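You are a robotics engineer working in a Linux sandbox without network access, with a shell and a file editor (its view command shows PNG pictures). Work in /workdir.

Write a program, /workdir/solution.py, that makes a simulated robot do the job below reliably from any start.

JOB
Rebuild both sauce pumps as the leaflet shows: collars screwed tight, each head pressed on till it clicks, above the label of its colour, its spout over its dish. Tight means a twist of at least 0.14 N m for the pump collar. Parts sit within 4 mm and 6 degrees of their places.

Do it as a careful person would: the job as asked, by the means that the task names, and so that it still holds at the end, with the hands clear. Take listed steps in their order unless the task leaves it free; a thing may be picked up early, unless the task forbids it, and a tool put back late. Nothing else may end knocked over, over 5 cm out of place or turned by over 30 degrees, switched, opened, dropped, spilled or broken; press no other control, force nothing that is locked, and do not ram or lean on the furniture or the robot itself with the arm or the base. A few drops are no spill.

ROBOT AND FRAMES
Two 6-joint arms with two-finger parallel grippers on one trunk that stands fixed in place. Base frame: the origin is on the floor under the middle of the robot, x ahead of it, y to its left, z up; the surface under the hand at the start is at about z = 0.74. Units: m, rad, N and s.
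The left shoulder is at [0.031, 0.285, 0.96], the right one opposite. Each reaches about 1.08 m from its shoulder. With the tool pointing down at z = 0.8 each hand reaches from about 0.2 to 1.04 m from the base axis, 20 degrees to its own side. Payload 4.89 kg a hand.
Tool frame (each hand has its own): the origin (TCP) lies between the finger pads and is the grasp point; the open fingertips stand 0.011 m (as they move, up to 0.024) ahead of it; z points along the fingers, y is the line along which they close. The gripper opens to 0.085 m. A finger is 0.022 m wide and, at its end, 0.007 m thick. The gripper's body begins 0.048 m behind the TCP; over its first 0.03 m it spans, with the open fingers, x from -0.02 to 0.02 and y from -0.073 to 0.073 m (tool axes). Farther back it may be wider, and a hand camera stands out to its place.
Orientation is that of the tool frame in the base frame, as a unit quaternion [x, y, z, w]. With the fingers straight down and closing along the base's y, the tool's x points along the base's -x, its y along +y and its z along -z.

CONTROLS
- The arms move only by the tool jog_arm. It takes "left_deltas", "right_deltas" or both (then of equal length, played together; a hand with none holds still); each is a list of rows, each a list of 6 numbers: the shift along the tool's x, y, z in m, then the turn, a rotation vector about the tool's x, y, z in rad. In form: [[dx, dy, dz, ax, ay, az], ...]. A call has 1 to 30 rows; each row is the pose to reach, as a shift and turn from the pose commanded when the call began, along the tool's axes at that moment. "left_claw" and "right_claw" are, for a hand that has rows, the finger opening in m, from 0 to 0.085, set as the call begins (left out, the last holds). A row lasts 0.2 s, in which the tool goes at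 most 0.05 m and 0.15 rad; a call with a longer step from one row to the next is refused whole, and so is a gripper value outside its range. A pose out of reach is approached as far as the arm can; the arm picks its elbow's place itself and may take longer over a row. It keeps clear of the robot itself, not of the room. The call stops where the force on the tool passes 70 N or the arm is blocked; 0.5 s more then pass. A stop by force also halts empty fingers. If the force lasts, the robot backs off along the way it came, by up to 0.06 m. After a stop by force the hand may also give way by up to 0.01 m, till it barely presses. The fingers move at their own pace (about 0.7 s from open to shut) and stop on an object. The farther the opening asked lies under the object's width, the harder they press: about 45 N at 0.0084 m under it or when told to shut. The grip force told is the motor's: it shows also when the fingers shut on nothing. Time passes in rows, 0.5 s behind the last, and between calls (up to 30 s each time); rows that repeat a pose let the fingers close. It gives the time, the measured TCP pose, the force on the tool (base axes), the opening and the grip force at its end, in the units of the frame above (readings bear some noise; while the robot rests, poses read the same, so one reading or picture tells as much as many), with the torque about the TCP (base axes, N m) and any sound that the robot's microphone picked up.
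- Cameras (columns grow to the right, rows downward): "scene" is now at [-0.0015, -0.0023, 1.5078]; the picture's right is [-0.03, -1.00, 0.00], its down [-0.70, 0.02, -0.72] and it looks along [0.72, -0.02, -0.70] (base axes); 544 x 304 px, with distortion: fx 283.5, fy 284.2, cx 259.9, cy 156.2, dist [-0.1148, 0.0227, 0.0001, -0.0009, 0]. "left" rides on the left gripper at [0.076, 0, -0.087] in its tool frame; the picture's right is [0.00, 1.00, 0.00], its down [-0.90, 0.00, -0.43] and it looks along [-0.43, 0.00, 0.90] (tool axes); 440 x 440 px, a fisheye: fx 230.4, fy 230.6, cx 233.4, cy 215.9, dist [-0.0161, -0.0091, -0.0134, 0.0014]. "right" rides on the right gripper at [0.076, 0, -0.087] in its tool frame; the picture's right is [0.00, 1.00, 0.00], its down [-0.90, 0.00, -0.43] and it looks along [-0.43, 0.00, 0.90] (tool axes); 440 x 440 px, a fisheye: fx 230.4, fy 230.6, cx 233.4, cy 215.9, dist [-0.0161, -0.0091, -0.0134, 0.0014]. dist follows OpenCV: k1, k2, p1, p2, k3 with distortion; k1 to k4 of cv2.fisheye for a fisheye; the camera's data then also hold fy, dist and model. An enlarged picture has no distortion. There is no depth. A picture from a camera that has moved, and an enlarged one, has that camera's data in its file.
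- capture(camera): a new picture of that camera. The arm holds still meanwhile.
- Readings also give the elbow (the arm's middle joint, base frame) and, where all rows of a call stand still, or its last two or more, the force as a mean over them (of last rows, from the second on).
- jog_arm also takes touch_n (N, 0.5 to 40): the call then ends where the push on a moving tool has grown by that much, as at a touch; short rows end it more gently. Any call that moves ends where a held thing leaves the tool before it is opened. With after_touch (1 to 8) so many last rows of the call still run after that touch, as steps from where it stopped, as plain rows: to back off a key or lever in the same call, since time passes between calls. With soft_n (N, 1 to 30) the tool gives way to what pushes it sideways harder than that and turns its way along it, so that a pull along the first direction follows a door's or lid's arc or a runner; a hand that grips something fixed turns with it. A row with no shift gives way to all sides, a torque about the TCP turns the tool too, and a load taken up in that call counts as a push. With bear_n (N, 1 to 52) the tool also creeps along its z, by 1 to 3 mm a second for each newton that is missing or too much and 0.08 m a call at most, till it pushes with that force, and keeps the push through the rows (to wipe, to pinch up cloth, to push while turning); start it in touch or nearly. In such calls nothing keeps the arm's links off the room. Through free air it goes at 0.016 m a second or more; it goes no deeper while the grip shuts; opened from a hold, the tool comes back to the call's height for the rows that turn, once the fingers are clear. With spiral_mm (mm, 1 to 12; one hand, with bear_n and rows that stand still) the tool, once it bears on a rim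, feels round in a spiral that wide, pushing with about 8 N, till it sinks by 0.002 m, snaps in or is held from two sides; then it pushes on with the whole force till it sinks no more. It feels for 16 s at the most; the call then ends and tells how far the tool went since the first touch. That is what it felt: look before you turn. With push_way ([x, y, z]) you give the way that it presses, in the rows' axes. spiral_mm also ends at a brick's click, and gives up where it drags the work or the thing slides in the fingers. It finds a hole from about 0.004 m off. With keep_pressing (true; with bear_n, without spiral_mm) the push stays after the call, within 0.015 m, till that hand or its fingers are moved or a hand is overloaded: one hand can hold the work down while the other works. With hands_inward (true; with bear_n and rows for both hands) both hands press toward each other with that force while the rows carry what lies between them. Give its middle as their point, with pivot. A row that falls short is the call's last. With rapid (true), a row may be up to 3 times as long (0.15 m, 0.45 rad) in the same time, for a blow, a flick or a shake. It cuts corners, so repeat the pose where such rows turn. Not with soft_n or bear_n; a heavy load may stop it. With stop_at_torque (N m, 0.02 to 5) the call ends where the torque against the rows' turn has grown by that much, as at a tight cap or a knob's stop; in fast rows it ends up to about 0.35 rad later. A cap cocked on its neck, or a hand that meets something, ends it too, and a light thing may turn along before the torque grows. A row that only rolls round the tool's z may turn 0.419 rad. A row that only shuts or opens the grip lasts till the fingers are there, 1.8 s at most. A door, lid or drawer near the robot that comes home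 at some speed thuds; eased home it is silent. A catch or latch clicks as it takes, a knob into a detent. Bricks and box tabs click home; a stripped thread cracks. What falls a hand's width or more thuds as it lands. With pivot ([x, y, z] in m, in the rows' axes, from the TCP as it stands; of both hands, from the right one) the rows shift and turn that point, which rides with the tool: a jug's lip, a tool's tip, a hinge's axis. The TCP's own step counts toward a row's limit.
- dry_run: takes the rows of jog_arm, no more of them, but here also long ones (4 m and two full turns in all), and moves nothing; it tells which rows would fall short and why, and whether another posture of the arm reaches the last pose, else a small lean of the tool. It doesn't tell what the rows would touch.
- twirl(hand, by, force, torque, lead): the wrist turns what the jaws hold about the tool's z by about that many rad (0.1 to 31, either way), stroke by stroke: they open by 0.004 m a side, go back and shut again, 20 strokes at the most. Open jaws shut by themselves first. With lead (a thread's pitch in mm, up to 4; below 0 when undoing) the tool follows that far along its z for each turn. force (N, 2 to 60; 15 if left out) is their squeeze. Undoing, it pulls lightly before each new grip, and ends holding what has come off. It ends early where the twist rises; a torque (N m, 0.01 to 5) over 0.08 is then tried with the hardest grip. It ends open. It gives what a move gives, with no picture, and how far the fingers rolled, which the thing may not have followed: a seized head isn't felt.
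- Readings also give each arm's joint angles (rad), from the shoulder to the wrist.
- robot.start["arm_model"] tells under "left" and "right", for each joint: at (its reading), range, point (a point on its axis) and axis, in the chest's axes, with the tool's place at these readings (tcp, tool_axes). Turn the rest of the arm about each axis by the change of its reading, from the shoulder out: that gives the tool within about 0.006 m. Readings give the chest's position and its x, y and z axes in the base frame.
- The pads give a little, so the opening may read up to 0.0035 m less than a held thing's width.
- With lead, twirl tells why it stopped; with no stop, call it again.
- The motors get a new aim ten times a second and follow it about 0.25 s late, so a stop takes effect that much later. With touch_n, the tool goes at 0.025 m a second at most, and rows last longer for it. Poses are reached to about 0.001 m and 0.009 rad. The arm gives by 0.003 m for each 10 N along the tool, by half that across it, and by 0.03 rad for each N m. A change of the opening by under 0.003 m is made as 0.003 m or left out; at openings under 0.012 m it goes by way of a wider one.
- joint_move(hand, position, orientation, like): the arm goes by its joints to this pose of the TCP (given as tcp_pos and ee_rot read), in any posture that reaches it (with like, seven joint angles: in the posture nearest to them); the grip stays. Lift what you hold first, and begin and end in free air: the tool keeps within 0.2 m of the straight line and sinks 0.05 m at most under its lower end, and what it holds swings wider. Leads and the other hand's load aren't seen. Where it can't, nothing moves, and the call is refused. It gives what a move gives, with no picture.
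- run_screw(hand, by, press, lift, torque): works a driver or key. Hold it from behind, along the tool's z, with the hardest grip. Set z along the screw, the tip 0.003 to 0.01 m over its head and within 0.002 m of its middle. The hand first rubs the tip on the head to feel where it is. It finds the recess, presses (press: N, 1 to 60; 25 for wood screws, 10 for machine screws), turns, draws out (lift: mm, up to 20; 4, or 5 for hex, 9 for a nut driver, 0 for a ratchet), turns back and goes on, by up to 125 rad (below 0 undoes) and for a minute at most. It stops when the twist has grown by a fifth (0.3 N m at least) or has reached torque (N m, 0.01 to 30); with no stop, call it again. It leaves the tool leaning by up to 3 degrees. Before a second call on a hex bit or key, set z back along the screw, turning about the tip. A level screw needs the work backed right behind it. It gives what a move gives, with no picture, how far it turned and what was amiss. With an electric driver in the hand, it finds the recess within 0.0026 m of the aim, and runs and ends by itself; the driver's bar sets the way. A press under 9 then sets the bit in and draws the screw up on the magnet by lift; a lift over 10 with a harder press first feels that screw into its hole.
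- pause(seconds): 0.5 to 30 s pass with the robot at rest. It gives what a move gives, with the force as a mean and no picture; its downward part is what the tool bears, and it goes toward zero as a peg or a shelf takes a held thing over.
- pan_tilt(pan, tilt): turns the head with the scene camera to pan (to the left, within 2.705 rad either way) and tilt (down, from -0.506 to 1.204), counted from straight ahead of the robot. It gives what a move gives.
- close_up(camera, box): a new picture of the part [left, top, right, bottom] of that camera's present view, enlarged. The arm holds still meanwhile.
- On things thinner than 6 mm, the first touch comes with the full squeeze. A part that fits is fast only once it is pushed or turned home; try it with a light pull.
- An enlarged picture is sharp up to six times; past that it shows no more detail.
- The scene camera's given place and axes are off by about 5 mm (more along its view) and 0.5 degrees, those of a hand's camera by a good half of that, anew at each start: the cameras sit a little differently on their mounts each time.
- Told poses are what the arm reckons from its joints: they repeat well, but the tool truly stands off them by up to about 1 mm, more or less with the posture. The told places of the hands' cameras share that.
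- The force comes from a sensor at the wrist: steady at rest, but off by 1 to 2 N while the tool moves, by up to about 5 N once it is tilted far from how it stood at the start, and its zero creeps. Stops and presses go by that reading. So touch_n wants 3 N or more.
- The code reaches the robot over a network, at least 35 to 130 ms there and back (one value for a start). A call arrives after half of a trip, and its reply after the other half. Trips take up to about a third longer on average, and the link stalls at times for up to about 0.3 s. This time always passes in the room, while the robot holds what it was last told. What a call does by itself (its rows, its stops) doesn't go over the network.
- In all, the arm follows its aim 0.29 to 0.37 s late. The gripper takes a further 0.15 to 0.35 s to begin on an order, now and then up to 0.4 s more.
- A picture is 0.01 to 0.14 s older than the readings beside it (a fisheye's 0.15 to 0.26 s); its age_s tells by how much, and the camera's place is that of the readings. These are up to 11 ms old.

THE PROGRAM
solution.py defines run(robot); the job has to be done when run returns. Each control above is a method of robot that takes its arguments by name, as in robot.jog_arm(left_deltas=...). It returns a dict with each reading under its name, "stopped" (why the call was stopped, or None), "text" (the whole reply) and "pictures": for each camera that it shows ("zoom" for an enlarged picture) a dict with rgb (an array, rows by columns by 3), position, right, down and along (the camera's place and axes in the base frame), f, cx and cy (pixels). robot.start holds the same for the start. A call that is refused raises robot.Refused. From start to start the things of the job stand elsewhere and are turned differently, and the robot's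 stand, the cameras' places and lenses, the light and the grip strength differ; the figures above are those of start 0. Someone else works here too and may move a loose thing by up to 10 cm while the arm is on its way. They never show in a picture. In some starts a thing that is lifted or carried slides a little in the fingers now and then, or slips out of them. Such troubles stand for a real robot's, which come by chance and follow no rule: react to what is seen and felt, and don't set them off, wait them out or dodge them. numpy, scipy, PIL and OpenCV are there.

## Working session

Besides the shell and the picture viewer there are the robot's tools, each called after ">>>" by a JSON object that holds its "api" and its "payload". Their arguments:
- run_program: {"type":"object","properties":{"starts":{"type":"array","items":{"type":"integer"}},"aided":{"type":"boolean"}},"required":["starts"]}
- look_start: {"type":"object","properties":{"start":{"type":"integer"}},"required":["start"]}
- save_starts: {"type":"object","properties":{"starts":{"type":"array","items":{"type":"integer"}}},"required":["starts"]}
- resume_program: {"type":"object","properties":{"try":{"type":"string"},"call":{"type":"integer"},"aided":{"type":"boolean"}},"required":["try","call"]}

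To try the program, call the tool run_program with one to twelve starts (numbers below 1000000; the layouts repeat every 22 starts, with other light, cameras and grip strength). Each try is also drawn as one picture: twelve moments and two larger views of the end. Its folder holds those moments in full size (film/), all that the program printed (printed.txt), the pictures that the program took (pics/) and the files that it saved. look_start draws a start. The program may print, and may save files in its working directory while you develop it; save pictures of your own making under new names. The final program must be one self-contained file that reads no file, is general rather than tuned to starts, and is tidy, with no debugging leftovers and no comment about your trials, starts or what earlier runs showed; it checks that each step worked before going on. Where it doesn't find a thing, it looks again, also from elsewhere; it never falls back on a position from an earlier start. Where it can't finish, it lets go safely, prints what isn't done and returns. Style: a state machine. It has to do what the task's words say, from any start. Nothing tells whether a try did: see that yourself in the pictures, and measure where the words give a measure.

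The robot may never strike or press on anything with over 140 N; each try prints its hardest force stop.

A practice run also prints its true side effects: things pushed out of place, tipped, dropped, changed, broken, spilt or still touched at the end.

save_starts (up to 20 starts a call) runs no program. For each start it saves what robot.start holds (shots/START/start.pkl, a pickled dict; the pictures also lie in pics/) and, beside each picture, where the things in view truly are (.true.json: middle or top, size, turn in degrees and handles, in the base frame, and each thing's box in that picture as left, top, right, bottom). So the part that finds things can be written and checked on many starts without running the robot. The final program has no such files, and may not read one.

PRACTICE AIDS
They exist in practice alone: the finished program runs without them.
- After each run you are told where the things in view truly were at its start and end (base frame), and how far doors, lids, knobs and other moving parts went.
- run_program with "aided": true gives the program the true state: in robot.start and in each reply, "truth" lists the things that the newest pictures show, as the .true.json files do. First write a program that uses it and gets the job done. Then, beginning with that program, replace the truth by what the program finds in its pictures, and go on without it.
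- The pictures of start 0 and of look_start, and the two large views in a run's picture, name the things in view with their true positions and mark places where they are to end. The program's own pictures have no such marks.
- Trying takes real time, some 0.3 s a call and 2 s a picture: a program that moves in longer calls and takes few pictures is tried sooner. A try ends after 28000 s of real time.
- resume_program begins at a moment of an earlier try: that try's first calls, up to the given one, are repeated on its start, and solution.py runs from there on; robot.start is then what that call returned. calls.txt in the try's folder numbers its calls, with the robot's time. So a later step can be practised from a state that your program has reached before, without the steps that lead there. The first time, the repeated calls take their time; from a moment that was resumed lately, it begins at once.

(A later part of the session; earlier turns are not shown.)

```bash
cd /workdir && for s in 5 9; do echo "== $s"; awk '/^PRESS/{p=1} /^CHOOSE/{p=0} p' runs/041_start$s/log.txt | cut -c1-190; done
```

```text
== 5
PRESS 830s (real 1093) 
  COCKED 6.2 at 100
      #349 831s jog_a r n5  [842.9 -31.8 970.9] F [0.1 0.0 0.8] T [0.00 -0.02 0.01] w39.6/36  
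      #350 833s jog_a r n6  [842.5 -31.4 969.8] F [0.2 0.5 15.4] T [-0.01 0.05 0.00] w39.6/36  
      #351 835s jog_a r n6  [842.5 -31.8 967.7] F [-0.6 0.8 26.7] T [-0.02 0.04 0.00] w39.6/36  
      #352 837s jog_a r n6  [843.5 -31.6 965.2] F [0.4 1.3 35.8] T [0.06 -0.05 0.01] w39.6/35  
      #353 839s jog_a r n5  [843.7 -31.5 958.1] F [0.6 0.8 37.6] T [0.03 -0.06 0.04] w39.6/34  
      #354 841s jog_a r n6  [843.9 -31.7 957.9] F [0.9 1.3 22.3] T [0.10 -0.20 0.01] w39.6/34  
      #355 843s jog_a r n7  [844.0 -31.4 958.1] F [1.5 0.7 4.8] T [0.07 -0.23 0.02] w39.6/34  
RELEASE 843s (real 1142) 
      #356 845s jog_a r n1 {'right_claw': 0.052000000000000005} [844.1 -31.3 958.2] F [-0.1 0.0 0.4] T [0.01 -0.05 0.01] w52.1/0  
      #357 846s jog_a r n4  [840.1 -28.5 1004.5] F [-0.4 -0.4 0.0] T [0.06 -0.09 0.00] w52.1/0  
INSPECT 846s (real 1148) 
    fit442 red head [358] m0.52 n115 d [0.3 -1.9 5.1] [-2.2 -2.2 -0.2] at [841.8 -35.2 171.7] err[1.3 -1.2 -5.3] yaw -96.2/-97.0 tilt 4.4/7
    fit443 red head [358] m0.51 n115 d [1.2 2.0 4.7] [-3.2 -2.5 -6.5] at [841.8 -35.5 171.6] err[1.4 -1.3 -5.5] yaw -96.3/-97.0 tilt 4.8/7
    fit444 red head [358] m0.53 n115 d [-0.2 -5.5 5.6] [-1.4 -1.9 5.5] at [841.6 -34.8 171.9] err[1.3 -0.7 -5.0] yaw -96.8/-97.0 tilt 4.3/7
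      #359 849s jog_a r n8  [823.0 -143.9 1089.7] F [0.0 0.9 0.0] T [-0.13 -0.03 0.00] w52.1/0  
    fit445 red head [358, 360] m0.61 n232 d [-3.4 -0.4 10.2] [-2.3 1.2 -1.1] at [838.0 -34.3 174.5] err[-0.8 0.4 -0.3] yaw -97.0/-97.0 tilt 7.3/7
    fit446 red head [358, 360] m0.60 n232 d [-2.6 3.8 9.9] [-3.1 1.0 -7.4] at [838.0 -34.3 174.5] err[-0.8 0.4 -0.2] yaw -97.0/-97.0 tilt 7.4/7
    fit447 red head [358, 360] m0.59 n232 d [-3.8 -4.6 10.4] [-1.5 1.3 5.1] at [838.0 -34.2 174.5] err[-0.8 0.4 -0.3] yaw -97.0/-97.0 tilt 7.1/7
THUMB 849s (real 1152) 
      #361 851s jog_a r n1 {'right_claw': 0.0} [823.0 -143.5 1089.6] F [-0.3 0.8 -0.2] T [-0.10 -0.07 -0.02] w0.0/33  
      #362 854s jog_a r n14  [842.8 -32.4 1042.0] F [0.0 0.2 0.2] T [-0.03 -0.02 0.01] w0.0/33  
      #363 858s jog_a r n13 {'touch_n': 6.0} [849.5 -28.9 985.7] F [0.0 0.2 0.9] T [-0.04 -0.02 0.01] w0.0/33 row 10 (right hand): F changed by as much as was asked; the commanded  
      #364 860s jog_a r n7  [847.3 -30.3 985.3] F [2.6 1.7 17.2] T [-0.02 0.09 0.01] w0.0/30  
      #365 862s jog_a r n5  [846.2 -30.9 985.3] F [1.7 2.1 29.3] T [-0.08 0.21 0.00] w0.0/31  
      #366 864s jog_a r n5  [846.8 -31.3 981.4] F [0.8 1.4 32.7] T [-0.04 0.22 0.00] w0.0/31  ['heard: snap']
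      #367 865s jog_a r n5  [845.2 -31.8 981.3] F [1.2 1.4 22.8] T [0.03 0.08 0.00] w0.0/31  
      #368 867s jog_a r n7  [845.1 -31.6 981.4] F [1.0 0.8 7.6] T [-0.01 0.05 0.01] w0.0/31  
      #369 869s jog_a r n4  [836.9 -35.6 1026.6] F [0.0 0.2 0.0] T [-0.02 -0.04 0.00] w0.0/33  
      #370 870s jog_a r n3  [836.9 -34.3 1030.4] F [0.1 0.3 0.2] T [-0.04 -0.03 0.00] w0.0/33  
      #371 872s jog_a r n1 {'right_claw': 0.085} [836.9 -34.4 1030.5] F [-0.2 -0.1 0.5] T [0.01 -0.05 0.01] w84.7/0  
INSPECT 872s (real 1200) 
    fit448 red head [372] m0.60 n113 d [-0.6 0.2 0.8] [-0.1 2.0 -0.1] at [839.2 -33.7 168.9] err[0.4 0.5 -0.7] yaw -97.1/-97.0 tilt 2.0/2
    fit449 red head [372] m0.58 n113 d [-0.1 4.6 1.1] [-0.1 2.4 -6.3] at [839.0 -33.7 168.9] err[0.3 0.4 -0.4] yaw -97.0/-97.0 tilt 2.4/2
    fit450 red head [372] m0.58 n113 d [-0.9 -4.4 0.7] [0.0 1.9 6.2] at [839.3 -33.7 168.9] err[0.4 0.5 -0.8] yaw -97.2/-97.0 tilt 1.8/2
      #373 876s jog_a r n13  [772.5 -24.2 1108.7] F [0.3 0.2 0.0] T [-0.01 0.00 0.00] w84.7/0  
    fit451 red head [372, 374] m0.58 n221 d [-0.6 0.3 0.6] [0.3 1.1 -0.3] at [839.2 -33.7 169.3] err[0.0 0.5 -0.8] yaw -97.3/-97.0 tilt 1.2/2
    fit452 red head [372, 374] m0.57 n221 d [0.2 4.8 0.8] [0.3 1.2 -6.6] at [839.2 -33.7 169.4] err[-0.0 0.5 -0.7] yaw -97.3/-97.0 tilt 1.2/2
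    fit453 red head [372, 374] m0.58 n221 d [-1.0 -4.3 0.7] [0.4 1.1 6.0] at [839.2 -33.8 169.4] err[0.0 0.5 -0.8] yaw -97.3/-97.0 tilt 1.2/2
PRESS 906s (real 1258) 
  COCKED 6.8 at 64
      #390 908s jog_a l n5  [857.4 78.8 976.9] F [0.3 0.9 0.8] T [-0.11 0.02 0.00] w37.9/38  
      #391 910s jog_a l n6  [856.2 78.7 974.2] F [-0.5 1.5 13.8] T [-0.10 0.13 0.02] w37.9/38  
      #392 912s jog_a l n6  [856.4 78.4 972.7] F [-0.4 1.8 25.5] T [-0.10 0.18 0.01] w37.9/38  
      #393 914s jog_a l n6  [856.8 78.2 968.8] F [-1.4 2.8 34.6] T [-0.16 0.16 0.00] w37.9/38  ['heard: snap']
      #394 915s jog_a l n5  [856.9 78.3 968.9] F [0.3 1.3 22.6] T [-0.22 -0.02 0.02] w37.9/37  
      #395 917s jog_a l n7  [857.5 78.1 969.1] F [0.3 1.1 5.3] T [-0.20 -0.07 0.02] w37.9/38  
RELEASE 917s (real 1324) 
      #396 919s jog_a l n1 {'left_claw': 0.052000000000000005} [857.4 78.2 969.2] F [0.2 1.0 0.7] T [-0.11 0.03 0.03] w52.1/0  
      #397 921s jog_a l n4  [859.0 85.1 1014.8] F [0.7 0.4 0.4] T [-0.04 0.09 0.00] w52.1/0  
      #398 922s jog_a l n3  [860.0 84.9 1018.2] F [0.5 1.0 0.6] T [-0.14 0.07 0.01] w52.1/0  
INSPECT 922s (real 1333) 
    fit496 cream head [399] m0.46 n115 d [-1.8 1.3 -2.6] [0.2 -1.9 0.2] at [850.7 79.6 169.2] err[-0.5 0.7 -0.0] yaw -96.1/-96.0 tilt 4.7/3
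    fit497 cream head [399] m0.48 n114 d [-1.1 5.3 -2.8] [-0.4 -1.8 -5.9] at [850.9 79.4 169.0] err[-0.5 0.4 -0.4] yaw -95.9/-96.0 tilt 4.5/3
    fit498 cream head [399] m0.43 n116 d [-3.7 -1.7 -0.6] [0.6 0.5 4.9] at [849.0 79.8 169.6] err[-0.9 2.0 2.2] yaw -97.8/-96.0 tilt 6.9/3
      #400 925s jog_a l n7  [747.6 -9.3 1111.2] F [0.1 0.3 0.2] T [-0.04 0.05 0.02] w52.1/0  
    fit499 cream head [399, 401] m0.46 n227 d [-1.6 0.0 -4.3] [-0.1 -2.5 0.6] at [850.9 78.6 168.0] err[-0.7 -0.5 -1.8] yaw -95.6/-96.0 tilt 4.1/3
    fit500 cream head [399, 401] m0.45 n227 d [-1.1 4.3 -4.1] [-0.6 -2.2 -5.7] at [850.9 78.6 168.0] err[-0.7 -0.5 -1.8] yaw -95.7/-96.0 tilt 4.0/3
    fit501 cream head [399, 401] m0.44 n227 d [-1.7 -4.2 -4.5] [0.5 -2.7 6.9] at [850.8 78.7 168.0] err[-0.7 -0.5 -1.7] yaw -95.7/-96.0 tilt 4.2/3
== 9
PRESS 825s (real 1114) 
  COCKED 5.9 at 95
      #337 827s jog_a l n5  [788.2 197.9 971.2] F [0.5 -0.7 0.0] T [0.07 0.08 0.00] w39.6/32  
      #338 829s jog_a l n6  [788.4 197.4 968.1] F [-0.2 -0.2 12.9] T [0.02 0.17 -0.02] w39.6/32  
      #339 831s jog_a l n6  [788.4 197.3 966.2] F [-0.7 0.3 26.8] T [0.05 0.21 -0.02] w39.6/33  
      #340 833s jog_a l n5  [788.7 197.3 962.6] F [-1.8 1.2 36.2] T [0.06 0.22 -0.01] w39.6/33  ['heard: snap']
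      #341 835s jog_a l n6  [788.8 197.2 962.7] F [-0.1 0.8 21.1] T [0.00 0.08 0.01] w39.6/33  
      #342 837s jog_a l n7  [788.7 197.2 962.9] F [1.0 -0.4 2.8] T [0.07 -0.11 0.01] w39.6/32  
RELEASE 837s (real 1155) 
      #343 838s jog_a l n1 {'left_claw': 0.052000000000000005} [788.6 197.3 961.7] F [0.4 -0.3 0.4] T [0.03 0.05 0.02] w52.4/0  
      #344 840s jog_a l n4  [793.1 197.6 1011.7] F [0.8 0.2 -0.4] T [-0.03 0.11 -0.02] w52.4/0  
INSPECT 840s (real 1159) 
    fit433 red head [345] m0.57 n108 d [-1.8 1.0 -0.3] [1.3 -0.4 0.1] at [781.8 197.1 169.1] err[-0.3 -0.1 -1.7] yaw 90.0/90.0 tilt 5.0/5
    fit434 red head [345] m0.56 n107 d [-2.2 -3.9 -0.5] [0.6 -0.3 -6.1] at [781.7 197.0 169.1] err[-0.4 -0.1 -1.8] yaw 90.1/90.0 tilt 5.2/5
    fit435 red head [345] m0.55 n108 d [-1.9 5.3 0.0] [1.2 -0.6 6.4] at [782.0 196.6 169.2] err[-0.2 -0.4 -1.3] yaw 90.0/90.0 tilt 4.7/5
      #346 842s jog_a l n7  [806.6 214.9 1107.2] F [0.0 0.2 -0.2] T [-0.05 0.01 -0.01] w52.4/0  
    fit436 red head [345, 347] m0.56 n209 d [-1.1 -0.2 0.9] [0.2 -1.4 0.1] at [782.5 196.0 169.6] err[-0.0 -0.8 -0.4] yaw 90.0/90.0 tilt 4.1/5
    fit437 red head [345, 347] m0.55 n208 d [-1.6 -4.7 0.7] [0.0 -1.1 -6.2] at [782.2 196.3 169.6] err[-0.1 -0.7 -0.7] yaw 90.0/90.0 tilt 4.4/5
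    fit438 red head [345, 347] m0.56 n211 d [-1.5 4.6 0.9] [0.6 -1.2 6.4] at [782.4 195.9 169.6] err[-0.0 -0.8 -0.5] yaw 90.0/90.0 tilt 4.2/5
PRESS 883s (real 1220) 
  WEAK PRESS
      #360 884s jog_a l n4  [784.3 83.9 971.5] F [0.2 0.2 7.8] T [-0.03 0.11 0.01] w39.6/39  
      #361 886s jog_a l n2  [784.5 83.8 971.0] F [0.1 0.5 10.2] T [-0.05 0.13 0.03] w39.6/40  
      #362 887s jog_a l n4  [784.7 83.7 971.0] F [0.4 0.3 3.0] T [-0.04 0.06 0.02] w39.6/39  
RELEASE 887s (real 1236) 
      #363 888s jog_a l n1 {'left_claw': 0.052000000000000005} [784.3 83.6 970.4] F [0.2 0.3 0.3] T [-0.04 0.05 0.02] w52.0/0  
      #364 890s jog_a l n4  [783.8 83.6 1019.8] F [-0.4 -0.3 -0.2] T [0.03 -0.05 0.01] w52.0/0  
INSPECT 890s (real 1239) 
    fit468 cream head [365] m0.55 n110 d [-0.4 -0.1 0.8] [0.4 -1.2 -0.5] at [784.5 83.7 177.3] err[-0.0 -0.7 1.3] yaw 89.7/90.0 tilt 1.4/1
    fit469 cream head [365] m0.57 n110 d [-1.1 -4.4 0.2] [0.3 -0.6 -6.4] at [784.1 83.7 177.1] err[-0.2 -0.4 0.6] yaw 90.1/90.0 tilt 0.8/1
    fit470 cream head [365] m0.53 n110 d [-0.4 4.2 1.2] [0.1 -1.5 5.8] at [784.7 83.4 177.5] err[0.1 -0.9 1.7] yaw 89.7/90.0 tilt 1.6/1
      #366 893s jog_a l n9  [803.1 107.8 1118.2] F [-0.1 -0.9 -0.3] T [0.11 -0.01 0.03] w52.0/0  
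    fit471 cream head [365, 367] m0.55 n205 d [-0.7 -0.5 1.0] [-0.0 -0.7 -0.1] at [784.2 83.0 177.9] err[-0.2 -0.9 1.5] yaw 90.1/90.0 tilt 0.8/1
    fit472 cream head [365, 367] m0.54 n204 d [-1.0 -5.0 1.0] [0.2 -0.7 -6.4] at [784.2 83.2 177.9] err[-0.2 -0.9 1.5] yaw 90.1/90.0 tilt 0.8/1
    fit473 cream head [365, 367] m0.54 n205 d [-1.0 4.1 1.0] [-0.3 -0.7 6.3] at [784.2 82.9 177.9] err[-0.2 -0.9 1.5] yaw 90.1/90.0 tilt 0.8/1
THUMB 893s (real 1243) 
      #368 895s jog_a l n1 {'left_claw': 0.0} [803.1 107.8 1118.2] F [-0.3 -0.7 -0.3] T [0.08 -0.06 0.03] w0.0/32  
      #369 899s jog_a l n12  [782.8 82.8 1040.9] F [0.2 0.0 0.4] T [0.00 0.02 0.00] w0.0/32  
      #370 902s jog_a l n13 {'touch_n': 6.0} [783.8 83.0 987.4] F [0.2 -0.1 1.5] T [0.02 0.02 0.01] w0.0/32 row 9 (left hand): F changed by as much as was asked; the commanded po 
      #371 904s jog_a l n7  [783.9 83.3 985.3] F [-0.5 -0.4 16.4] T [0.14 0.03 0.00] w0.0/30  
      #372 906s jog_a l n6  [783.6 84.0 984.2] F [-0.5 -0.4 28.1] T [0.06 0.06 0.00] w0.0/30  
      #373 908s jog_a l n5  [784.2 83.9 979.6] F [-1.8 -0.5 32.2] T [0.03 0.09 0.00] w0.0/30  ['heard: snap']
      #374 909s jog_a l n4  [783.7 83.8 979.6] F [-0.3 -0.4 23.4] T [0.05 -0.04 0.00] w0.0/30  
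      #375 912s jog_a l n7  [783.3 83.8 980.0] F [0.3 0.3 6.0] T [-0.08 -0.11 -0.01] w0.0/30  
      #376 913s jog_a l n4  [782.5 83.8 1027.2] F [0.5 -0.6 -0.2] T [0.08 0.07 -0.01] w0.0/32  
      #377 915s jog_a l n1 {'left_claw': 0.085} [782.6 83.8 1027.1] F [0.4 -0.4 -0.1] T [0.05 0.06 -0.02] w85.2/0  
INSPECT 915s (real 1295) 
    fit474 cream head [378] m0.58 n102 d [-0.2 1.0 0.8] [0.5 -0.1 0.3] at [783.6 84.6 170.2] err[-0.4 0.7 0.2] yaw 90.4/90.0 tilt 0.5/1
    fit475 cream head [378] m0.57 n103 d [-0.5 -3.6 0.8] [0.4 0.1 -6.0] at [783.5 84.5 170.3] err[-0.5 0.7 0.3] yaw 90.4/90.0 tilt 0.4/1
    fit476 cream head [378] m0.58 n103 d [-0.4 5.5 0.9] [0.3 -0.2 6.6] at [783.6 84.4 170.2] err[-0.4 0.6 0.3] yaw 90.4/90.0 tilt 0.3/1
      #379 918s jog_a l n12  [801.5 108.2 1110.2] F [-0.2 -0.5 -0.6] T [0.03 -0.01 0.01] w85.2/0  
    fit477 cream head [378, 380] m0.50 n197 d [-1.1 1.0 -0.7] [0.9 1.3 0.1] at [782.7 84.7 169.7] err[-0.8 0.4 -1.2] yaw 90.2/90.0 tilt 1.6/1
    fit478 cream head [378, 380] m0.50 n196 d [-1.4 -3.6 -0.7] [1.0 1.3 -6.3] at [782.7 84.8 169.7] err[-0.8 0.4 -1.2] yaw 90.1/90.0 tilt 1.7/1
    fit479 cream head [378, 380] m0.51 n196 d [-1.5 5.3 -0.9] [0.6 1.4 6.4] at [782.6 84.4 169.6] err[-0.8 0.3 -1.5] yaw 90.2/90.0 tilt 1.5/1
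```

```bash
cd /workdir && for s in 115 17 4 8; do echo "== $s"; awk '/^PRESS/{p=1} /^CHOOSE/{p=0} p' runs/041_start$s/log.txt | grep "^[A-Z]\|snap\|WEAK\|COCK\|fit" | cut -c1-200; done
```

```text
== 115
PRESS 924s (real 1177) 
  COCKED 7.0 at 260
RELEASE 937s (real 1223) 
INSPECT 942s (real 1230) 
    fit443 red head [428] m0.63 n92 d [-0.2 -2.6 4.9] [-4.9 1.5 -0.1] at [834.9 -40.1 172.2] 
    fit444 red head [428] m0.61 n91 d [1.2 2.1 4.2] [-4.4 0.7 -6.4] at [835.1 -40.2 172.2] 
    fit445 red head [428] m0.46 n96 d [-0.3 -5.2 5.1] [-4.5 1.4 4.3] at [835.1 -39.3 172.3] 
    fit446 red head [428, 430] m0.66 n205 d [-1.9 -2.3 6.3] [-5.4 3.8 -1.1] at [833.3 -40.5 171.9] 
    fit447 red head [428, 430] m0.66 n204 d [-0.7 2.6 5.8] [-4.7 3.3 -7.3] at [833.3 -40.4 171.9] 
    fit448 red head [428, 430] m0.65 n205 d [-2.4 -7.0 6.8] [-5.7 4.2 5.3] at [833.3 -40.3 171.9] 
THUMB 944s (real 1233) 
      #435 958s jog_a r n6  [839.0 -36.6 981.4] F [-0.6 -0.2 26.6] T [-0.09 0.13 -0.01] w0.0/32  ['heard: snap']
INSPECT 966s (real 1273) 
    fit449 red head [441] m0.60 n113 d [0.8 -0.6 -1.2] [-0.1 -0.6 0.6] at [832.5 -39.5 168.7] 
    fit450 red head [441] m0.58 n113 d [1.5 3.9 -0.8] [-0.0 -0.4 -5.7] at [832.3 -39.5 168.8] 
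    fit451 red head [441] m0.61 n113 d [0.5 -5.2 -1.4] [-0.2 -0.8 6.8] at [832.7 -39.5 168.6] 
    fit452 red head [441, 443] m0.59 n220 d [0.4 -0.7 -0.6] [-0.1 -1.0 0.4] at [832.1 -39.8 169.4] 
    fit453 red head [441, 443] m0.58 n221 d [1.2 3.8 -0.5] [-0.1 -0.8 -5.8] at [832.0 -39.7 169.5] 
    fit454 red head [441, 443] m0.59 n220 d [0.0 -5.3 -0.8] [-0.2 -1.1 6.7] at [832.2 -39.7 169.3] 
PRESS 998s (real 1325) 
  WEAK PRESS
RELEASE 1001s (real 1348) 
INSPECT 1005s (real 1357) 
    fit484 cream head [462] m0.44 n117 d [-0.8 0.5 0.5] [0.7 0.5 -0.5] at [849.0 70.0 176.3] err[-0.4 0.6 1.5] yaw -99.4/-99.0 tilt 0.7/0
    fit485 cream head [462] m0.41 n118 d [0.6 4.3 -0.4] [0.4 -0.5 -6.0] at [849.5 69.8 176.2] err[-0.4 -0.0 0.6] yaw -98.6/-99.0 tilt 0.9/0
    fit486 cream head [462] m0.42 n117 d [-1.5 -3.9 0.7] [0.8 0.8 5.5] at [848.7 70.0 176.3] err[-0.4 0.8 1.8] yaw -99.7/-99.0 tilt 0.9/0
    fit487 cream head [462, 464] m0.43 n230 d [-0.0 -0.9 -1.5] [0.8 -0.5 0.1] at [849.8 69.0 175.0] err[-0.0 -0.8 -0.5] yaw -98.8/-99.0 tilt 1.1/0
    fit488 cream head [462, 464] m0.43 n229 d [1.0 3.5 -1.5] [0.7 -0.5 -6.2] at [849.8 68.9 175.0] err[-0.1 -0.9 -0.6] yaw -98.8/-99.0 tilt 1.0/0
    fit489 cream head [462, 464] m0.43 n230 d [-0.5 -5.5 -1.5] [0.8 -0.5 6.4] at [849.8 69.1 175.0] err[-0.0 -0.8 -0.5] yaw -98.8/-99.0 tilt 1.2/0
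THUMB 1007s (real 1360) 
      #469 1020s jog_a l n6  [855.3 66.5 981.2] F [-0.6 -0.7 22.9] T [0.00 0.10 0.02] w0.0/32  ['heard: snap']
INSPECT 1026s (real 1420) 
    fit490 cream head [474] m0.55 n114 d [-0.5 0.2 1.5] [0.2 1.0 -0.3] at [848.1 69.6 170.0] err[-1.0 0.2 1.7] yaw -99.1/-99.0 tilt 1.0/0
    fit491 cream head [474] m0.57 n114 d [0.7 4.8 1.4] [0.2 0.7 -6.6] at [848.3 69.7 170.0] err[-0.9 0.2 1.5] yaw -99.1/-99.0 tilt 0.7/0
    fit492 cream head [474] m0.57 n114 d [-0.9 -4.2 1.6] [0.5 0.8 6.0] at [848.1 69.8 170.1] err[-1.0 0.3 1.8] yaw -99.1/-99.0 tilt 0.9/0
    fit493 cream head [474, 476] m0.56 n226 d [-0.2 -0.1 1.0] [-0.2 0.6 -0.2] at [848.4 69.4 169.8] err[-0.8 0.1 1.2] yaw -99.0/-99.0 tilt 0.6/0
    fit494 cream head [474, 476] m0.55 n226 d [0.7 4.4 1.1] [-0.3 0.6 -6.5] at [848.3 69.4 169.9] err[-0.9 0.1 1.3] yaw -99.1/-99.0 tilt 0.6/0
    fit495 cream head [474, 476] m0.55 n226 d [-0.8 -4.6 1.2] [-0.0 0.7 6.1] at [848.3 69.5 169.9] err[-0.9 0.1 1.4] yaw -99.1/-99.0 tilt 0.7/0
== 17
PRESS 810s (real 1078) 
  WEAK PRESS
RELEASE 814s (real 1092) 
INSPECT 817s (real 1096) 
    fit487 cream head [358] m0.40 n110 d [0.3 -0.6 -1.3] [-0.5 -0.7 0.1] at [848.0 79.0 178.1] err[-0.1 -0.6 -1.4] yaw -94.5/-95.0 tilt 0.7/1
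    fit488 cream head [358] m0.37 n111 d [1.3 3.8 -2.0] [-0.3 -1.4 -5.9] at [848.5 79.0 177.9] err[-0.0 -0.9 -2.1] yaw -94.2/-95.0 tilt 1.5/1
    fit489 cream head [358] m0.38 n111 d [-0.6 -4.3 -0.2] [0.2 0.5 5.9] at [847.2 79.5 178.3] err[-0.4 0.0 -0.3] yaw -95.0/-95.0 tilt 0.7/1
    fit490 cream head [358, 360] m0.45 n223 d [-0.8 -0.1 -0.4] [-0.4 1.0 -0.7] at [846.9 78.9 177.7] err[-0.5 -0.2 -0.5] yaw -95.3/-95.0 tilt 1.0/1
    fit491 cream head [358, 360] m0.44 n223 d [-0.1 4.7 -0.3] [0.1 1.0 -7.0] at [846.9 79.2 177.8] err[-0.5 -0.1 -0.5] yaw -95.3/-95.0 tilt 1.0/1
    fit492 cream head [358, 360] m0.45 n223 d [-0.9 -4.3 -0.3] [0.5 0.9 5.7] at [846.9 79.4 177.8] err[-0.5 -0.1 -0.4] yaw -95.2/-95.0 tilt 1.2/1
THUMB 819s (real 1099) 
      #366 833s jog_a l n6  [854.0 76.3 980.9] F [0.7 0.1 31.6] T [-0.09 0.26 -0.02] w0.0/29  ['heard: snap']
INSPECT 840s (real 1144) 
    fit493 cream head [371] m0.55 n114 d [-0.5 0.6 3.1] [0.3 2.6 -0.5] at [846.3 79.3 170.4] err[-0.4 0.5 1.3] yaw -95.8/-96.0 tilt 2.6/1
    fit494 cream head [371] m0.56 n114 d [0.1 5.1 3.2] [0.2 2.7 -6.8] at [846.2 79.3 170.4] err[-0.5 0.5 1.3] yaw -95.9/-96.0 tilt 2.7/1
    fit495 cream head [371] m0.56 n114 d [-0.7 -3.9 3.1] [0.6 2.4 5.9] at [846.3 79.5 170.5] err[-0.5 0.5 1.2] yaw -95.8/-96.0 tilt 2.5/1
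    fit496 cream head [371, 373] m0.53 n227 d [-0.3 0.9 3.2] [1.0 1.9 -0.0] at [846.5 80.0 170.8] err[-0.5 0.5 1.3] yaw -95.4/-96.0 tilt 2.2/1
    fit497 cream head [371, 373] m0.53 n227 d [0.4 5.4 3.1] [0.8 1.9 -6.3] at [846.6 79.9 170.8] err[-0.5 0.5 1.2] yaw -95.4/-96.0 tilt 2.0/1
    fit498 cream head [371, 373] m0.53 n227 d [-0.4 -3.7 3.0] [1.1 1.7 6.3] at [846.6 80.0 170.9] err[-0.5 0.5 1.2] yaw -95.4/-96.0 tilt 2.0/1
PRESS 873s (real 1190) 
  WEAK PRESS
RELEASE 877s (real 1208) 
INSPECT 880s (real 1213) 
    fit528 red head [392] m0.42 n116 d [-0.6 -0.5 0.4] [-0.7 3.2 -0.6] at [837.3 -33.3 174.0] 
    fit529 red head [392] m0.41 n116 d [0.1 3.9 0.2] [-1.2 3.1 -6.9] at [837.3 -33.5 174.0] 
    fit530 red head [392] m0.53 n118 d [-0.6 -5.1 -0.5] [-0.7 -0.2 6.4] at [837.5 -32.7 175.6] 
    fit531 red head [392, 394] m0.58 n224 d [-0.5 -1.1 -0.8] [-1.7 -1.3 0.3] at [837.5 -33.2 176.1] 
    fit532 red head [392, 394] m0.57 n224 d [0.0 3.5 -1.0] [-1.6 -1.3 -5.9] at [837.5 -33.1 176.1] 
    fit533 red head [392, 394] m0.58 n224 d [-0.5 -5.6 -0.8] [-1.6 -1.3 6.6] at [837.6 -33.1 176.1] 
THUMB 882s (real 1216) 
      #400 897s jog_a r n6  [843.7 -29.7 980.5] F [-1.2 -0.5 33.1] T [-0.06 0.11 0.00] w0.0/28  ['heard: snap']
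INSPECT 905s (real 1280) 
    fit534 red head [406] m0.64 n113 d [0.8 -0.1 -0.7] [-0.3 0.1 0.0] at [838.3 -32.7 168.1] 
    fit535 red head [406] m0.64 n113 d [1.1 4.4 -0.4] [-0.4 0.5 -6.1] at [838.1 -32.7 168.1] 
    fit536 red head [406] m0.65 n113 d [0.7 -4.6 -0.7] [-0.2 0.1 6.4] at [838.3 -32.6 168.0] 
    fit537 red head [406, 408] m0.45 n222 d [0.2 -0.5 0.2] [-1.0 0.0 0.2] at [837.7 -33.0 169.1] 
    fit538 red head [406, 408] m0.44 n224 d [0.6 4.1 0.3] [-0.9 0.1 -6.1] at [837.6 -32.9 169.1] 
    fit539 red head [406, 408] m0.43 n223 d [0.3 -4.4 0.1] [-0.6 -0.1 6.0] at [837.8 -32.7 169.0] 
== 4
PRESS 1045s (real 1237) 
  WEAK PRESS
RELEASE 1049s (real 1251) 
INSPECT 1052s (real 1259) 
    fit461 cream head [473] m0.01 n109 d [-0.5 -4.6 2.1] [1.9 -0.8 1.1] at [800.3 88.8 181.0] err[54.0 29.6 168.0] yaw -77.0/-4.0 tilt 2.1/180
    fit462 cream head [473] m0.05 n109 d [1.7 -1.7 1.0] [1.1 -0.5 -3.3] at [803.2 88.5 179.5] err[57.3 28.2 166.8] yaw -75.1/-4.0 tilt 1.3/180
    fit463 cream head [473] m0.01 n112 d [0.5 -3.9 1.5] [3.7 0.9 -0.6] at [801.6 88.3 179.3] err[55.0 34.1 167.6] yaw -85.0/-4.0 tilt 3.8/180
    fit464 cream head [473] m0.07 n101 d [-0.2 -0.2 -0.0] [-0.0 -0.0 1.2] at [802.2 88.1 179.4] err[106.4 -2.2 166.8] yaw 13.1/-4.0 tilt 1.2/180
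    fit465 cream head [473] m0.11 n102 d [1.8 1.1 0.4] [0.4 2.4 -4.1] at [808.0 90.1 180.4] err[113.9 -0.3 167.1] yaw 14.1/-4.0 tilt 2.2/180
    fit466 cream head [473] m0.12 n101 d [-0.8 2.1 -2.1] [-1.5 0.1 0.7] at [801.9 90.5 176.2] err[101.3 -0.1 164.6] yaw 6.3/-4.0 tilt 0.7/180
    fit467 cream head [473, 475] m0.03 n218 d [3.5 -1.2 -1.9] [0.2 0.8 -2.9] at [804.9 89.3 175.5] err[58.7 33.7 164.0] yaw -81.0/-4.0 tilt 0.7/180
    fit468 cream head [473, 475] m0.03 n221 d [1.6 -0.6 5.0] [-0.9 0.1 3.5] at [802.1 94.5 182.7] err[58.0 30.3 170.9] yaw -68.3/-4.0 tilt 0.9/180
    fit469 cream head [473, 475] m0.04 n223 d [-0.4 -3.8 3.8] [0.7 -1.0 1.9] at [800.3 90.2 182.6] err[53.2 35.3 169.7] yaw -82.5/-4.0 tilt 1.4/180
    fit470 cream head [475] m0.03 n112 d [-3.9 5.6 -1.3] [-2.4 -0.2 6.1] at [795.9 102.5 176.3] err[50.8 41.5 164.5] yaw -72.0/-4.0 tilt 2.4/180
    fit471 cream head [475] m0.03 n114 d [3.4 1.4 1.9] [1.0 0.3 -0.5] at [804.5 93.7 179.8] err[59.5 31.4 167.7] yaw -72.2/-4.0 tilt 1.1/180
    fit472 cream head [475] m0.02 n110 d [-2.6 5.1 2.7] [-0.9 -2.2 6.3] at [797.2 102.2 182.1] err[50.2 44.8 168.5] yaw -78.1/-4.0 tilt 2.5/180
    fit473 cream head [473, 475, 477] m0.04 n332 d [1.3 -1.8 -2.0] [-0.1 0.0 -0.5] at [802.4 90.4 175.9] err[56.2 33.2 163.8] yaw -78.6/-4.0 tilt 0.2/180
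    fit474 cream head [473, 475, 477] m0.01 n330 d [6.3 1.2 5.0] [-0.5 1.4 2.8] at [806.9 95.8 182.0] err[63.2 31.9 170.9] yaw -69.0/-4.0 tilt 1.3/180
    fit475 cream head [473, 475, 477] m0.03 n329 d [3.7 -1.5 3.0] [0.6 -0.3 -1.7] at [805.0 89.9 181.3] err[57.9 37.8 168.9] yaw -86.1/-4.0 tilt 0.8/180
    fit476 cream head [477] m0.05 n107 d [6.2 2.6 5.6] [-1.5 0.9 4.5] at [806.4 98.4 182.7] err[61.4 38.2 171.4] yaw -73.5/-4.0 tilt 1.6/180
    fit477 cream head [477] m0.05 n110 d [6.7 1.2 6.6] [-0.4 1.7 7.9] at [806.1 99.3 183.3] err[64.0 32.1 172.5] yaw -63.9/-4.0 tilt 1.6/180
    fit478 cream head [477] m0.06 n109 d [7.3 5.3 3.4] [-1.8 -0.0 0.5] at [808.2 98.2 181.1] err[61.4 45.5 169.1] yaw -83.9/-4.0 tilt 1.8/180
RECOVER 1056s (real 1265) cream head left pitch 0 at [801 93 918] -> cream head of the left pump [800 93 918] cost 0.04
SURVEY 1059s (real 1267) 
PRESS 1168s (real 1397) 
  WEAK PRESS
RELEASE 1172s (real 1409) 
INSPECT 1175s (real 1412) 
    fit508 red head [534] m0.60 n117 d [-0.4 -0.3 -0.1] [0.2 0.3 -0.1] at [824.9 -15.5 176.2] 
    fit509 red head [534] m0.58 n117 d [-1.0 4.1 -0.4] [0.1 -0.1 -6.3] at [825.1 -15.5 176.2] 
    fit510 red head [534] m0.58 n117 d [0.7 -4.8 -0.1] [0.3 0.1 6.3] at [824.8 -15.4 176.4] 
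    fit511 red head [534, 536] m0.59 n227 d [0.3 -0.8 -1.0] [-0.3 -0.7 0.1] at [825.6 -15.8 175.9] 
    fit512 red head [534, 536] m0.59 n226 d [-0.4 3.7 -1.1] [-0.3 -0.7 -6.2] at [825.6 -15.9 175.9] 
    fit513 red head [534, 536] m0.60 n227 d [1.5 -5.1 -1.0] [-0.0 -0.7 6.5] at [825.6 -15.6 175.9] 
THUMB 1177s (real 1416) 
      #542 1192s jog_a r n6  [830.4 -11.9 981.0] F [1.1 0.5 33.7] T [-0.22 0.23 -0.02] w0.0/27  ['heard: snap']
INSPECT 1199s (real 1457) 
    fit514 red head [547] m0.59 n113 d [0.5 -0.1 -1.2] [-0.6 -0.3 0.1] at [824.8 -15.6 168.3] 
    fit515 red head [547] m0.59 n113 d [-0.3 4.4 -1.1] [-0.6 -0.3 -6.1] at [824.8 -15.6 168.4] 
    fit516 red head [547] m0.59 n113 d [1.7 -4.4 -1.2] [-0.4 -0.3 6.4] at [824.8 -15.5 168.4] 
    fit517 red head [547, 549] m0.57 n224 d [0.1 -0.1 -0.8] [-0.2 -0.5 0.1] at [824.4 -15.6 169.0] 
    fit518 red head [547, 549] m0.58 n224 d [-0.5 4.5 -0.9] [-0.2 -0.7 -6.3] at [824.5 -15.6 169.0] 
    fit519 red head [547, 549] m0.57 n224 d [1.4 -4.5 -0.9] [-0.3 -0.6 6.3] at [824.6 -15.7 168.9] 
PRESS 1382s (real 1657) 
      #632 1388s jog_a l n5  [801.2 92.4 964.2] F [-2.1 2.3 33.3] T [-0.05 0.27 0.02] w39.6/36  ['heard: snap']
RELEASE 1392s (real 1707) 
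INSPECT 1395s (real 1713) 
    fit605 cream head [637] m0.46 n109 d [0.2 0.1 -0.7] [0.5 -0.3 0.3] at [800.8 92.7 170.5] err[0.6 0.6 0.2] yaw -77.6/-78.0 tilt 0.5/0
    fit606 cream head [637] m0.44 n108 d [0.8 4.0 -1.9] [0.1 -2.3 -5.4] at [802.1 92.5 170.7] err[1.2 0.1 -1.0] yaw -77.0/-78.0 tilt 2.4/0
    fit607 cream head [637] m0.45 n109 d [0.8 -4.0 0.1] [0.5 0.5 6.2] at [800.3 92.8 170.8] err[0.4 1.0 1.0] yaw -78.0/-78.0 tilt 0.6/0
    fit608 cream head [637, 639] m0.47 n224 d [-0.1 0.1 -1.0] [0.9 0.3 -0.1] at [800.6 92.5 169.8] err[0.6 0.4 -0.2] yaw -78.0/-78.0 tilt 0.9/0
    fit609 cream head [637, 639] m0.48 n222 d [-0.8 4.5 -1.1] [0.8 0.3 -6.4] at [800.6 92.4 169.7] err[0.6 0.3 -0.3] yaw -78.0/-78.0 tilt 0.7/0
    fit610 cream head [637, 639] m0.48 n222 d [1.0 -4.3 -1.1] [1.0 0.4 6.2] at [800.5 92.5 169.7] err[0.6 0.4 -0.1] yaw -78.0/-78.0 tilt 1.0/0
== 8
PRESS 829s (real 1048) 
  COCKED 6.9 at 114
      #375 837s jog_a l n4  [824.0 145.1 963.2] F [-3.0 0.8 41.7] T [0.01 0.02 0.01] w39.5/44  ['heard: snap']
RELEASE 842s (real 1088) 
INSPECT 845s (real 1093) 
    fit432 cream head [380] m0.54 n110 d [-1.5 0.4 -1.4] [1.2 -1.6 0.2] at [817.5 142.9 170.2] err[-0.3 0.6 -0.6] yaw -81.7/-82.0 tilt 4.5/5
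    fit433 cream head [380] m0.55 n110 d [-1.3 4.4 -2.2] [0.9 -2.5 -5.7] at [817.9 142.9 170.0] err[-0.1 0.2 -1.4] yaw -81.3/-82.0 tilt 3.8/5
    fit434 cream head [380] m0.55 n111 d [-1.1 -3.6 -0.9] [1.8 -0.9 6.1] at [817.2 142.9 170.3] err[-0.4 0.8 -0.3] yaw -82.0/-82.0 tilt 4.9/5
    fit435 cream head [380, 382] m0.54 n224 d [-1.2 -0.2 -2.3] [0.9 -2.0 0.2] at [817.7 142.3 169.5] err[-0.2 0.1 -1.6] yaw -81.7/-82.0 tilt 4.3/5
    fit436 cream head [380, 382] m0.54 n224 d [-1.6 4.2 -2.4] [0.6 -2.2 -6.0] at [817.6 142.4 169.5] err[-0.3 0.1 -1.5] yaw -81.6/-82.0 tilt 4.3/5
    fit437 cream head [380, 382] m0.52 n225 d [-0.7 -4.4 -2.1] [1.5 -1.5 6.5] at [817.5 142.2 169.5] err[-0.3 0.1 -1.4] yaw -81.7/-82.0 tilt 4.5/5
PRESS 862s (real 1114) 
RELEASE 866s (real 1129) 
INSPECT 869s (real 1132) 
    fit444 cream head [396] m0.46 n109 d [1.8 0.7 1.0] [-1.3 -0.4 0.1] at [820.5 143.5 170.1] err[0.7 0.2 -1.1] yaw -82.0/-83.0 tilt 1.4/2
    fit445 cream head [396] m0.44 n109 d [1.9 5.1 0.5] [-1.4 -1.2 -5.9] at [820.9 143.4 170.2] err[0.9 -0.0 -1.6] yaw -81.8/-83.0 tilt 1.8/2
    fit446 cream head [396] m0.47 n109 d [1.6 -3.2 2.2] [-1.1 1.2 5.8] at [819.5 143.6 170.2] err[0.2 0.7 0.1] yaw -82.6/-83.0 tilt 1.5/2
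    fit447 cream head [396, 398] m0.53 n221 d [0.8 1.0 1.8] [-1.6 0.9 -0.4] at [819.5 143.3 170.0] err[0.2 0.5 -0.3] yaw -82.6/-83.0 tilt 1.7/2
    fit448 cream head [396, 398] m0.53 n222 d [0.6 5.5 1.6] [-1.7 0.7 -6.7] at [819.6 143.2 169.9] err[0.3 0.4 -0.4] yaw -82.5/-83.0 tilt 1.7/2
    fit449 cream head [396, 398] m0.53 n223 d [1.6 -3.5 2.0] [-1.3 1.1 5.9] at [819.5 143.4 170.0] err[0.2 0.5 -0.2] yaw -82.6/-83.0 tilt 1.6/2
PRESS 897s (real 1174) 
  COCKED 6.9 at 117
      #412 903s jog_a l n6  [837.9 36.5 962.6] F [-1.2 2.5 25.0] T [-0.03 -0.14 0.04] w39.5/43  ['heard: snap']
RELEASE 906s (real 1201) 
INSPECT 910s (real 1206) 
    fit479 red head [418] m0.62 n119 d [-1.4 0.1 -0.6] [0.9 -0.1 0.0] at [832.6 31.2 169.8] 
    fit480 red head [418] m0.60 n119 d [-1.4 4.1 -1.1] [0.3 -0.7 -6.0] at [832.8 31.1 169.6] 
    fit481 red head [418] m0.61 n119 d [-0.7 -4.0 -0.4] [1.5 0.2 6.2] at [832.6 31.3 169.8] 
    fit482 red head [418, 420] m0.56 n231 d [-1.0 -0.6 -0.9] [-0.1 -0.7 0.3] at [832.9 30.7 169.8] 
    fit483 red head [418, 420] m0.56 n231 d [-1.2 3.6 -1.2] [-0.6 -1.1 -5.8] at [833.0 30.7 169.8] 
    fit484 red head [418, 420] m0.56 n232 d [-0.4 -4.8 -0.6] [0.5 -0.2 6.5] at [832.9 30.7 169.8] 
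PRESS 931s (real 1231) 
RELEASE 936s (real 1248) 
INSPECT 939s (real 1253) 
    fit491 red head [434] m0.59 n116 d [1.0 1.7 -0.0] [0.3 0.9 -0.0] at [834.8 31.8 168.7] 
    fit492 red head [434] m0.58 n116 d [0.8 6.2 -0.2] [0.3 0.7 -6.2] at [834.9 31.8 168.7] 
    fit493 red head [434] m0.59 n116 d [1.7 -2.8 0.1] [0.4 1.0 6.2] at [834.7 31.8 168.8] 
    fit494 red head [434, 436] m0.59 n227 d [1.6 1.2 -0.6] [-0.3 -0.0 0.3] at [835.3 31.5 168.7] 
    fit495 red head [434, 436] m0.58 n227 d [1.3 5.7 -0.8] [-0.4 -0.2 -6.1] at [835.4 31.4 168.7] 
    fit496 red head [434, 436] m0.59 n229 d [2.4 -3.3 -0.6] [-0.2 0.1 6.5] at [835.3 31.5 168.7] 
```

```bash
cd /workdir && awk '/^APPROACH.*cream head/{c++} c>=1' runs/041_start4/log.txt | grep -v "^    fit" | cut -c1-200 | head -60; grep "^APPROACH\|found" runs/041_start4/log.txt | tail -7 | cut -c1-220; grep -B12 -A3 "askew" runs/041_start17/log.txt | cut -c1-200 | head -30
```

```text
APPROACH 1014s (real 1201) cream head left pitch 0 at [663 372 739] -> cream head of the left pump [801 94 918] cost 0.04
      #455 1016s jog_a l n1 {'left_claw': 0.052000000000000005} [448.7 619.7 1120.1] F [0.3 1.2 0.9] T [-0.16 0.05 0.02] w51.8/0  
      #456 1022s jog_a r n25  [450.6 -619.3 1120.2] F [0.0 0.7 0.3] T [-0.08 0.00 0.01] w61.9/0  
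      #457 1025s jog_a l n12  [661.5 372.2 842.2] F [0.0 1.1 1.4] T [-0.17 0.02 0.02] w51.8/0  
GRIP 1025s (real 1208) 
      #459 1030s jog_a l n13 {'touch_n': 6.0} [663.0 372.8 794.0] F [0.4 1.4 1.9] T [-0.20 0.05 0.04] w51.8/0  
      #460 1031s jog_a l n1 {'left_claw': 0.03} [663.0 372.8 794.1] F [0.7 1.3 2.2] T [-0.19 0.12 0.04] w39.6/31  
      #461 1032s jog_a l n3  [673.1 372.5 829.4] F [0.1 1.1 0.2] T [-0.15 0.03 0.01] w39.6/30  
CARRY 1032s (real 1213) 
      #462 1040s jog_a l n25  [770.8 93.9 999.9] F [0.2 1.7 0.6] T [-0.24 0.04 0.02] w39.6/31  
AIM 1040s (real 1225) 
      #465 1042s jog_a l n3  [800.9 93.3 989.2] F [0.1 0.6 0.4] T [-0.07 0.02 0.01] w39.6/30  
INSERT 1042s (real 1230) 
      #467 1045s jog_a l n9 {'touch_n': 6.0} [800.8 92.2 972.1] F [0.1 0.7 1.5] T [-0.08 0.01 0.01] w39.6/31 row 9 (left hand): F changed by as much as was asked; the commanded po 
PRESS 1045s (real 1237) 
  WEAK PRESS
      #468 1046s jog_a l n4  [801.0 92.1 972.1] F [-0.3 0.9 8.3] T [-0.08 0.03 0.02] w39.6/31  
      #469 1047s jog_a l n2  [801.3 92.0 971.6] F [-0.4 1.0 10.8] T [-0.07 0.06 0.02] w39.6/30  
      #470 1049s jog_a l n4  [801.0 92.0 971.6] F [-0.3 0.8 4.0] T [-0.06 -0.05 0.02] w39.6/31  
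RELEASE 1049s (real 1251) 
      #471 1050s jog_a l n1 {'left_claw': 0.052000000000000005} [801.1 91.9 969.5] F [-0.2 1.5 1.1] T [-0.21 -0.01 0.02] w51.8/0  
      #472 1052s jog_a l n4  [801.0 91.9 1019.9] F [0.3 0.5 0.5] T [-0.06 0.06 0.01] w51.8/0  
INSPECT 1052s (real 1259) 
      #474 1054s jog_a l n6  [743.7 3.2 1125.0] F [0.3 1.0 1.1] T [-0.17 0.09 -0.03] w51.8/0  
      #476 1056s jog_a l n5  [757.2 83.7 1124.9] F [0.3 0.0 1.6] T [0.00 0.04 0.02] w51.8/0  
  !! TROUBLE Trouble('the cream head is not where it was')
  ?? SETBACK the cream head is not where it was.
RECOVER 1056s (real 1265) cream head left pitch 0 at [801 93 918] -> cream head of the left pump [800 93 918] cost 0.04
      #478 1058s pause r n0 {'seconds': 1.0} [451.1 -619.8 1120.3] F [0.1 0.4 0.5] T [-0.04 0.01 0.03] w61.9/0  
      #479 1059s jog_a l n1 {'left_claw': 0.052000000000000005} [757.1 83.6 1125.0] F [0.1 -0.2 1.6] T [0.04 0.03 0.02] w51.8/0  
SURVEY 1059s (real 1267) 
  found: red head [817 -292 771] 0.53 FALSE; cream head [706 49 775] 0.44 lying | true: valve ball [800 93 775] tilt 27; valve ball [824 -15 775] tilt 126; cream pump head [705 49 775] tilt 180
CHOOSE 1109s (real 1343) 
APPROACH 1109s (real 1343) red head right pitch -10 at [818 -333 748] -> red head of the right pump [825 -16 918] cost 0.40
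      #516 1141s jog_a r n1 {'right_claw': 0.052000000000000005} [449.0 -618.7 1118.9] F [-0.5 0.5 0.2] T [-0.04 -0.07 0.00] w51.8/0  
      #517 1145s jog_a l n16  [450.6 620.4 1120.4] F [1.5 0.6 0.6] T [-0.08 0.22 0.02] w51.8/0  
      #518 1149s jog_a r n18  [825.6 -322.6 851.2] F [-0.7 0.2 0.8] T [0.00 -0.14 0.05] w51.8/0  
GRIP 1149s (real 1367) 
      #520 1153s jog_a r n13 {'touch_n': 6.0} [819.1 -331.7 800.8] F [-0.1 0.8 0.8] T [-0.09 -0.03 0.04] w51.8/0  
      #521 1154s jog_a r n1 {'right_claw': 0.03} [819.2 -331.7 800.9] F [0.1 0.8 0.9] T [-0.12 -0.04 0.04] w39.6/31  
      #522 1156s jog_a r n3  [818.9 -331.1 836.0] F [-0.1 1.1 -0.8] T [-0.15 -0.03 0.01] w39.6/31  
CARRY 1156s (real 1372) 
      #523 1164s jog_a r n22  [822.8 -44.3 998.3] F [0.3 0.6 0.3] T [-0.08 0.06 -0.04] w39.6/31  
AIM 1164s (real 1383) 
      #526 1165s jog_a r n3  [821.9 -14.5 989.1] F [0.3 0.4 0.0] T [-0.02 0.03 0.00] w39.6/31  
INSERT 1165s (real 1388) 
      #528 1168s jog_a r n9 {'touch_n': 6.0} [823.0 -14.6 970.9] F [-0.1 1.0 1.2] T [-0.12 0.01 -0.04] w39.6/31 row 9 (right hand): F changed by as much as was asked; the commanded p 
PRESS 1168s (real 1397) 
  WEAK PRESS
      #529 1170s jog_a r n4  [822.9 -14.5 970.4] F [-0.1 0.7 8.4] T [-0.14 0.06 -0.05] w39.6/31  
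      #530 1171s jog_a r n2  [822.8 -14.4 969.8] F [0.0 0.6 10.1] T [-0.15 0.09 -0.04] w39.6/31  
      #531 1172s jog_a r n3  [822.8 -14.4 969.8] F [0.3 0.5 3.4] T [-0.08 0.04 -0.04] w39.6/31  
RELEASE 1172s (real 1409) 
      #532 1174s jog_a r n1 {'right_claw': 0.052000000000000005} [822.8 -14.5 968.5] F [-0.1 1.1 0.1] T [-0.14 0.01 -0.03] w52.6/0  
      #533 1175s jog_a r n4  [814.8 -12.4 1017.3] F [0.2 -0.1 0.0] T [0.02 0.03 -0.02] w52.6/0  
INSPECT 1175s (real 1412) 
      #535 1177s jog_a r n7  [824.0 -126.1 1111.2] F [-0.2 0.5 0.6] T [-0.07 -0.01 -0.02] w52.6/0  
THUMB 1177s (real 1416) 
      #537 1179s jog_a r n1 {'right_claw': 0.0} [824.0 -126.0 1111.3] F [-0.2 0.3 0.5] T [-0.03 0.00 -0.03] w0.0/26  
      #538 1183s jog_a r n12  [823.7 -16.7 1041.5] F [0.3 0.2 0.2] T [-0.01 0.05 0.00] w0.0/26  
APPROACH 1014s (real 1201) cream head left pitch 0 at [663 372 739] -> cream head of the left pump [801 94 918] cost 0.04
  found: red head [817 -292 771] 0.53 FALSE; cream head [706 49 775] 0.44 lying | true: valve ball [800 93 775] tilt 27; valve ball [824 -15 775] tilt 126; cream pump head [705 49 775] tilt 180
APPROACH 1109s (real 1343) red head right pitch -10 at [818 -333 748] -> red head of the right pump [825 -16 918] cost 0.40
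APPROACH 1202s (real 1466) cream head left pitch 126 at [703 7 798] -> None [714 227 767] cost 7.29
  found: cream head [672 235 757] 0.57 lying | true: valve ball [800 93 775] tilt 27; valve ball [824 -15 775] tilt 127; cream pump head [671 234 754] tilt 75
APPROACH 1302s (real 1583) cream head left pitch -50 at [719 242 752] -> None [695 205 740] cost 1.53
APPROACH 1356s (real 1620) cream head left pitch 0 at [695 205 742] -> cream head of the left pump [801 94 918] cost 0.05
    fit419 cream head [332] m0.22 n85 d [0.2 0.0 -0.1] [0.0 0.0 -0.3] at [846.2 78.7 196.2] err[0.3 -0.2 0.0] yaw -94.0/-95.0 tilt 0.4/15
    fit420 cream head [332] m0.20 n77 d [0.1 0.1 -0.1] [0.0 -0.0 -0.3] at [846.2 78.7 196.2] err[0.2 -4.8 0.1] yaw -87.7/-95.0 tilt 0.4/15
    fit421 cream head [332] m0.22 n85 d [-0.0 0.0 -0.0] [0.0 -0.0 -0.8] at [846.3 78.6 196.1] err[0.8 3.9 -0.2] yaw -99.8/-95.0 tilt 0.4/15
    fit422 cream head [332] m0.19 n85 d [0.3 0.0 0.1] [0.0 -0.4 -1.3] at [846.6 85.4 194.9] err[0.3 -0.7 -2.2] yaw -92.2/-95.0 tilt 14.5/15
    fit423 cream head [332] m0.16 n85 d [0.5 0.0 -0.3] [-0.0 0.2 4.7] at [846.7 85.9 195.5] err[0.3 -0.5 -1.8] yaw -91.9/-95.0 tilt 15.1/15
    fit424 cream head [332] m0.27 n83 d [-0.2 0.1 0.6] [0.1 -1.8 -7.0] at [846.6 84.2 194.1] err[0.3 -0.8 -2.8] yaw -92.9/-95.0 tilt 13.1/15
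    fit425 cream head [332] m0.19 n85 d [4.8 0.1 -2.4] [0.0 -12.0 -0.7] at [846.4 81.3 197.3] err[0.3 0.4 1.1] yaw -93.0/-95.0 tilt 2.9/15
    fit426 cream head [332] m0.18 n85 d [0.7 0.0 -0.6] [-0.0 0.5 4.5] at [846.7 86.2 195.8] err[0.3 -0.4 -1.6] yaw -91.8/-95.0 tilt 15.4/15
    fit427 cream head [332] m0.36 n71 d [1.4 0.1 1.5] [0.0 -26.3 -2.3] at [846.0 69.4 193.4] err[0.4 -2.6 -4.2] yaw -97.8/-95.0 tilt 11.4/15
    fit428 cream head [332] m0.19 n92 d [-0.7 0.0 -2.2] [-0.0 -4.2 -1.1] at [846.5 80.3 181.3] err[0.1 -4.1 -15.4] yaw -92.5/-95.0 tilt 10.7/15
    fit429 cream head [332] m0.03 n93 d [2.1 0.0 2.0] [-0.0 -4.2 -0.2] at [846.6 84.0 177.9] err[0.3 -4.3 -19.5] yaw -87.0/-95.0 tilt 10.7/15
    fit430 cream head [332] m0.10 n88 d [-4.0 -0.1 -4.8] [0.0 -4.0 -0.6] at [846.0 76.6 183.0] err[0.2 -3.0 -12.7] yaw -99.4/-95.0 tilt 10.9/15
  !! TROUBLE Trouble('the cream head sits askew in the fingers')
  ?? SETBACK the cream head sits askew in the fingers.
RECOVER 770s (real 1010) cream head left pitch 0 at [686 389 742] -> cream head of the left pump [847 79 918] cost 0.42
      #333 771s pause r n0 {'seconds': 1.0} [448.2 -618.0 1121.4] F [0.0 0.4 0.9] T [-0.05 0.01 -0.01] w60.5/0  
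CARRY 771s (real 1015) 
```

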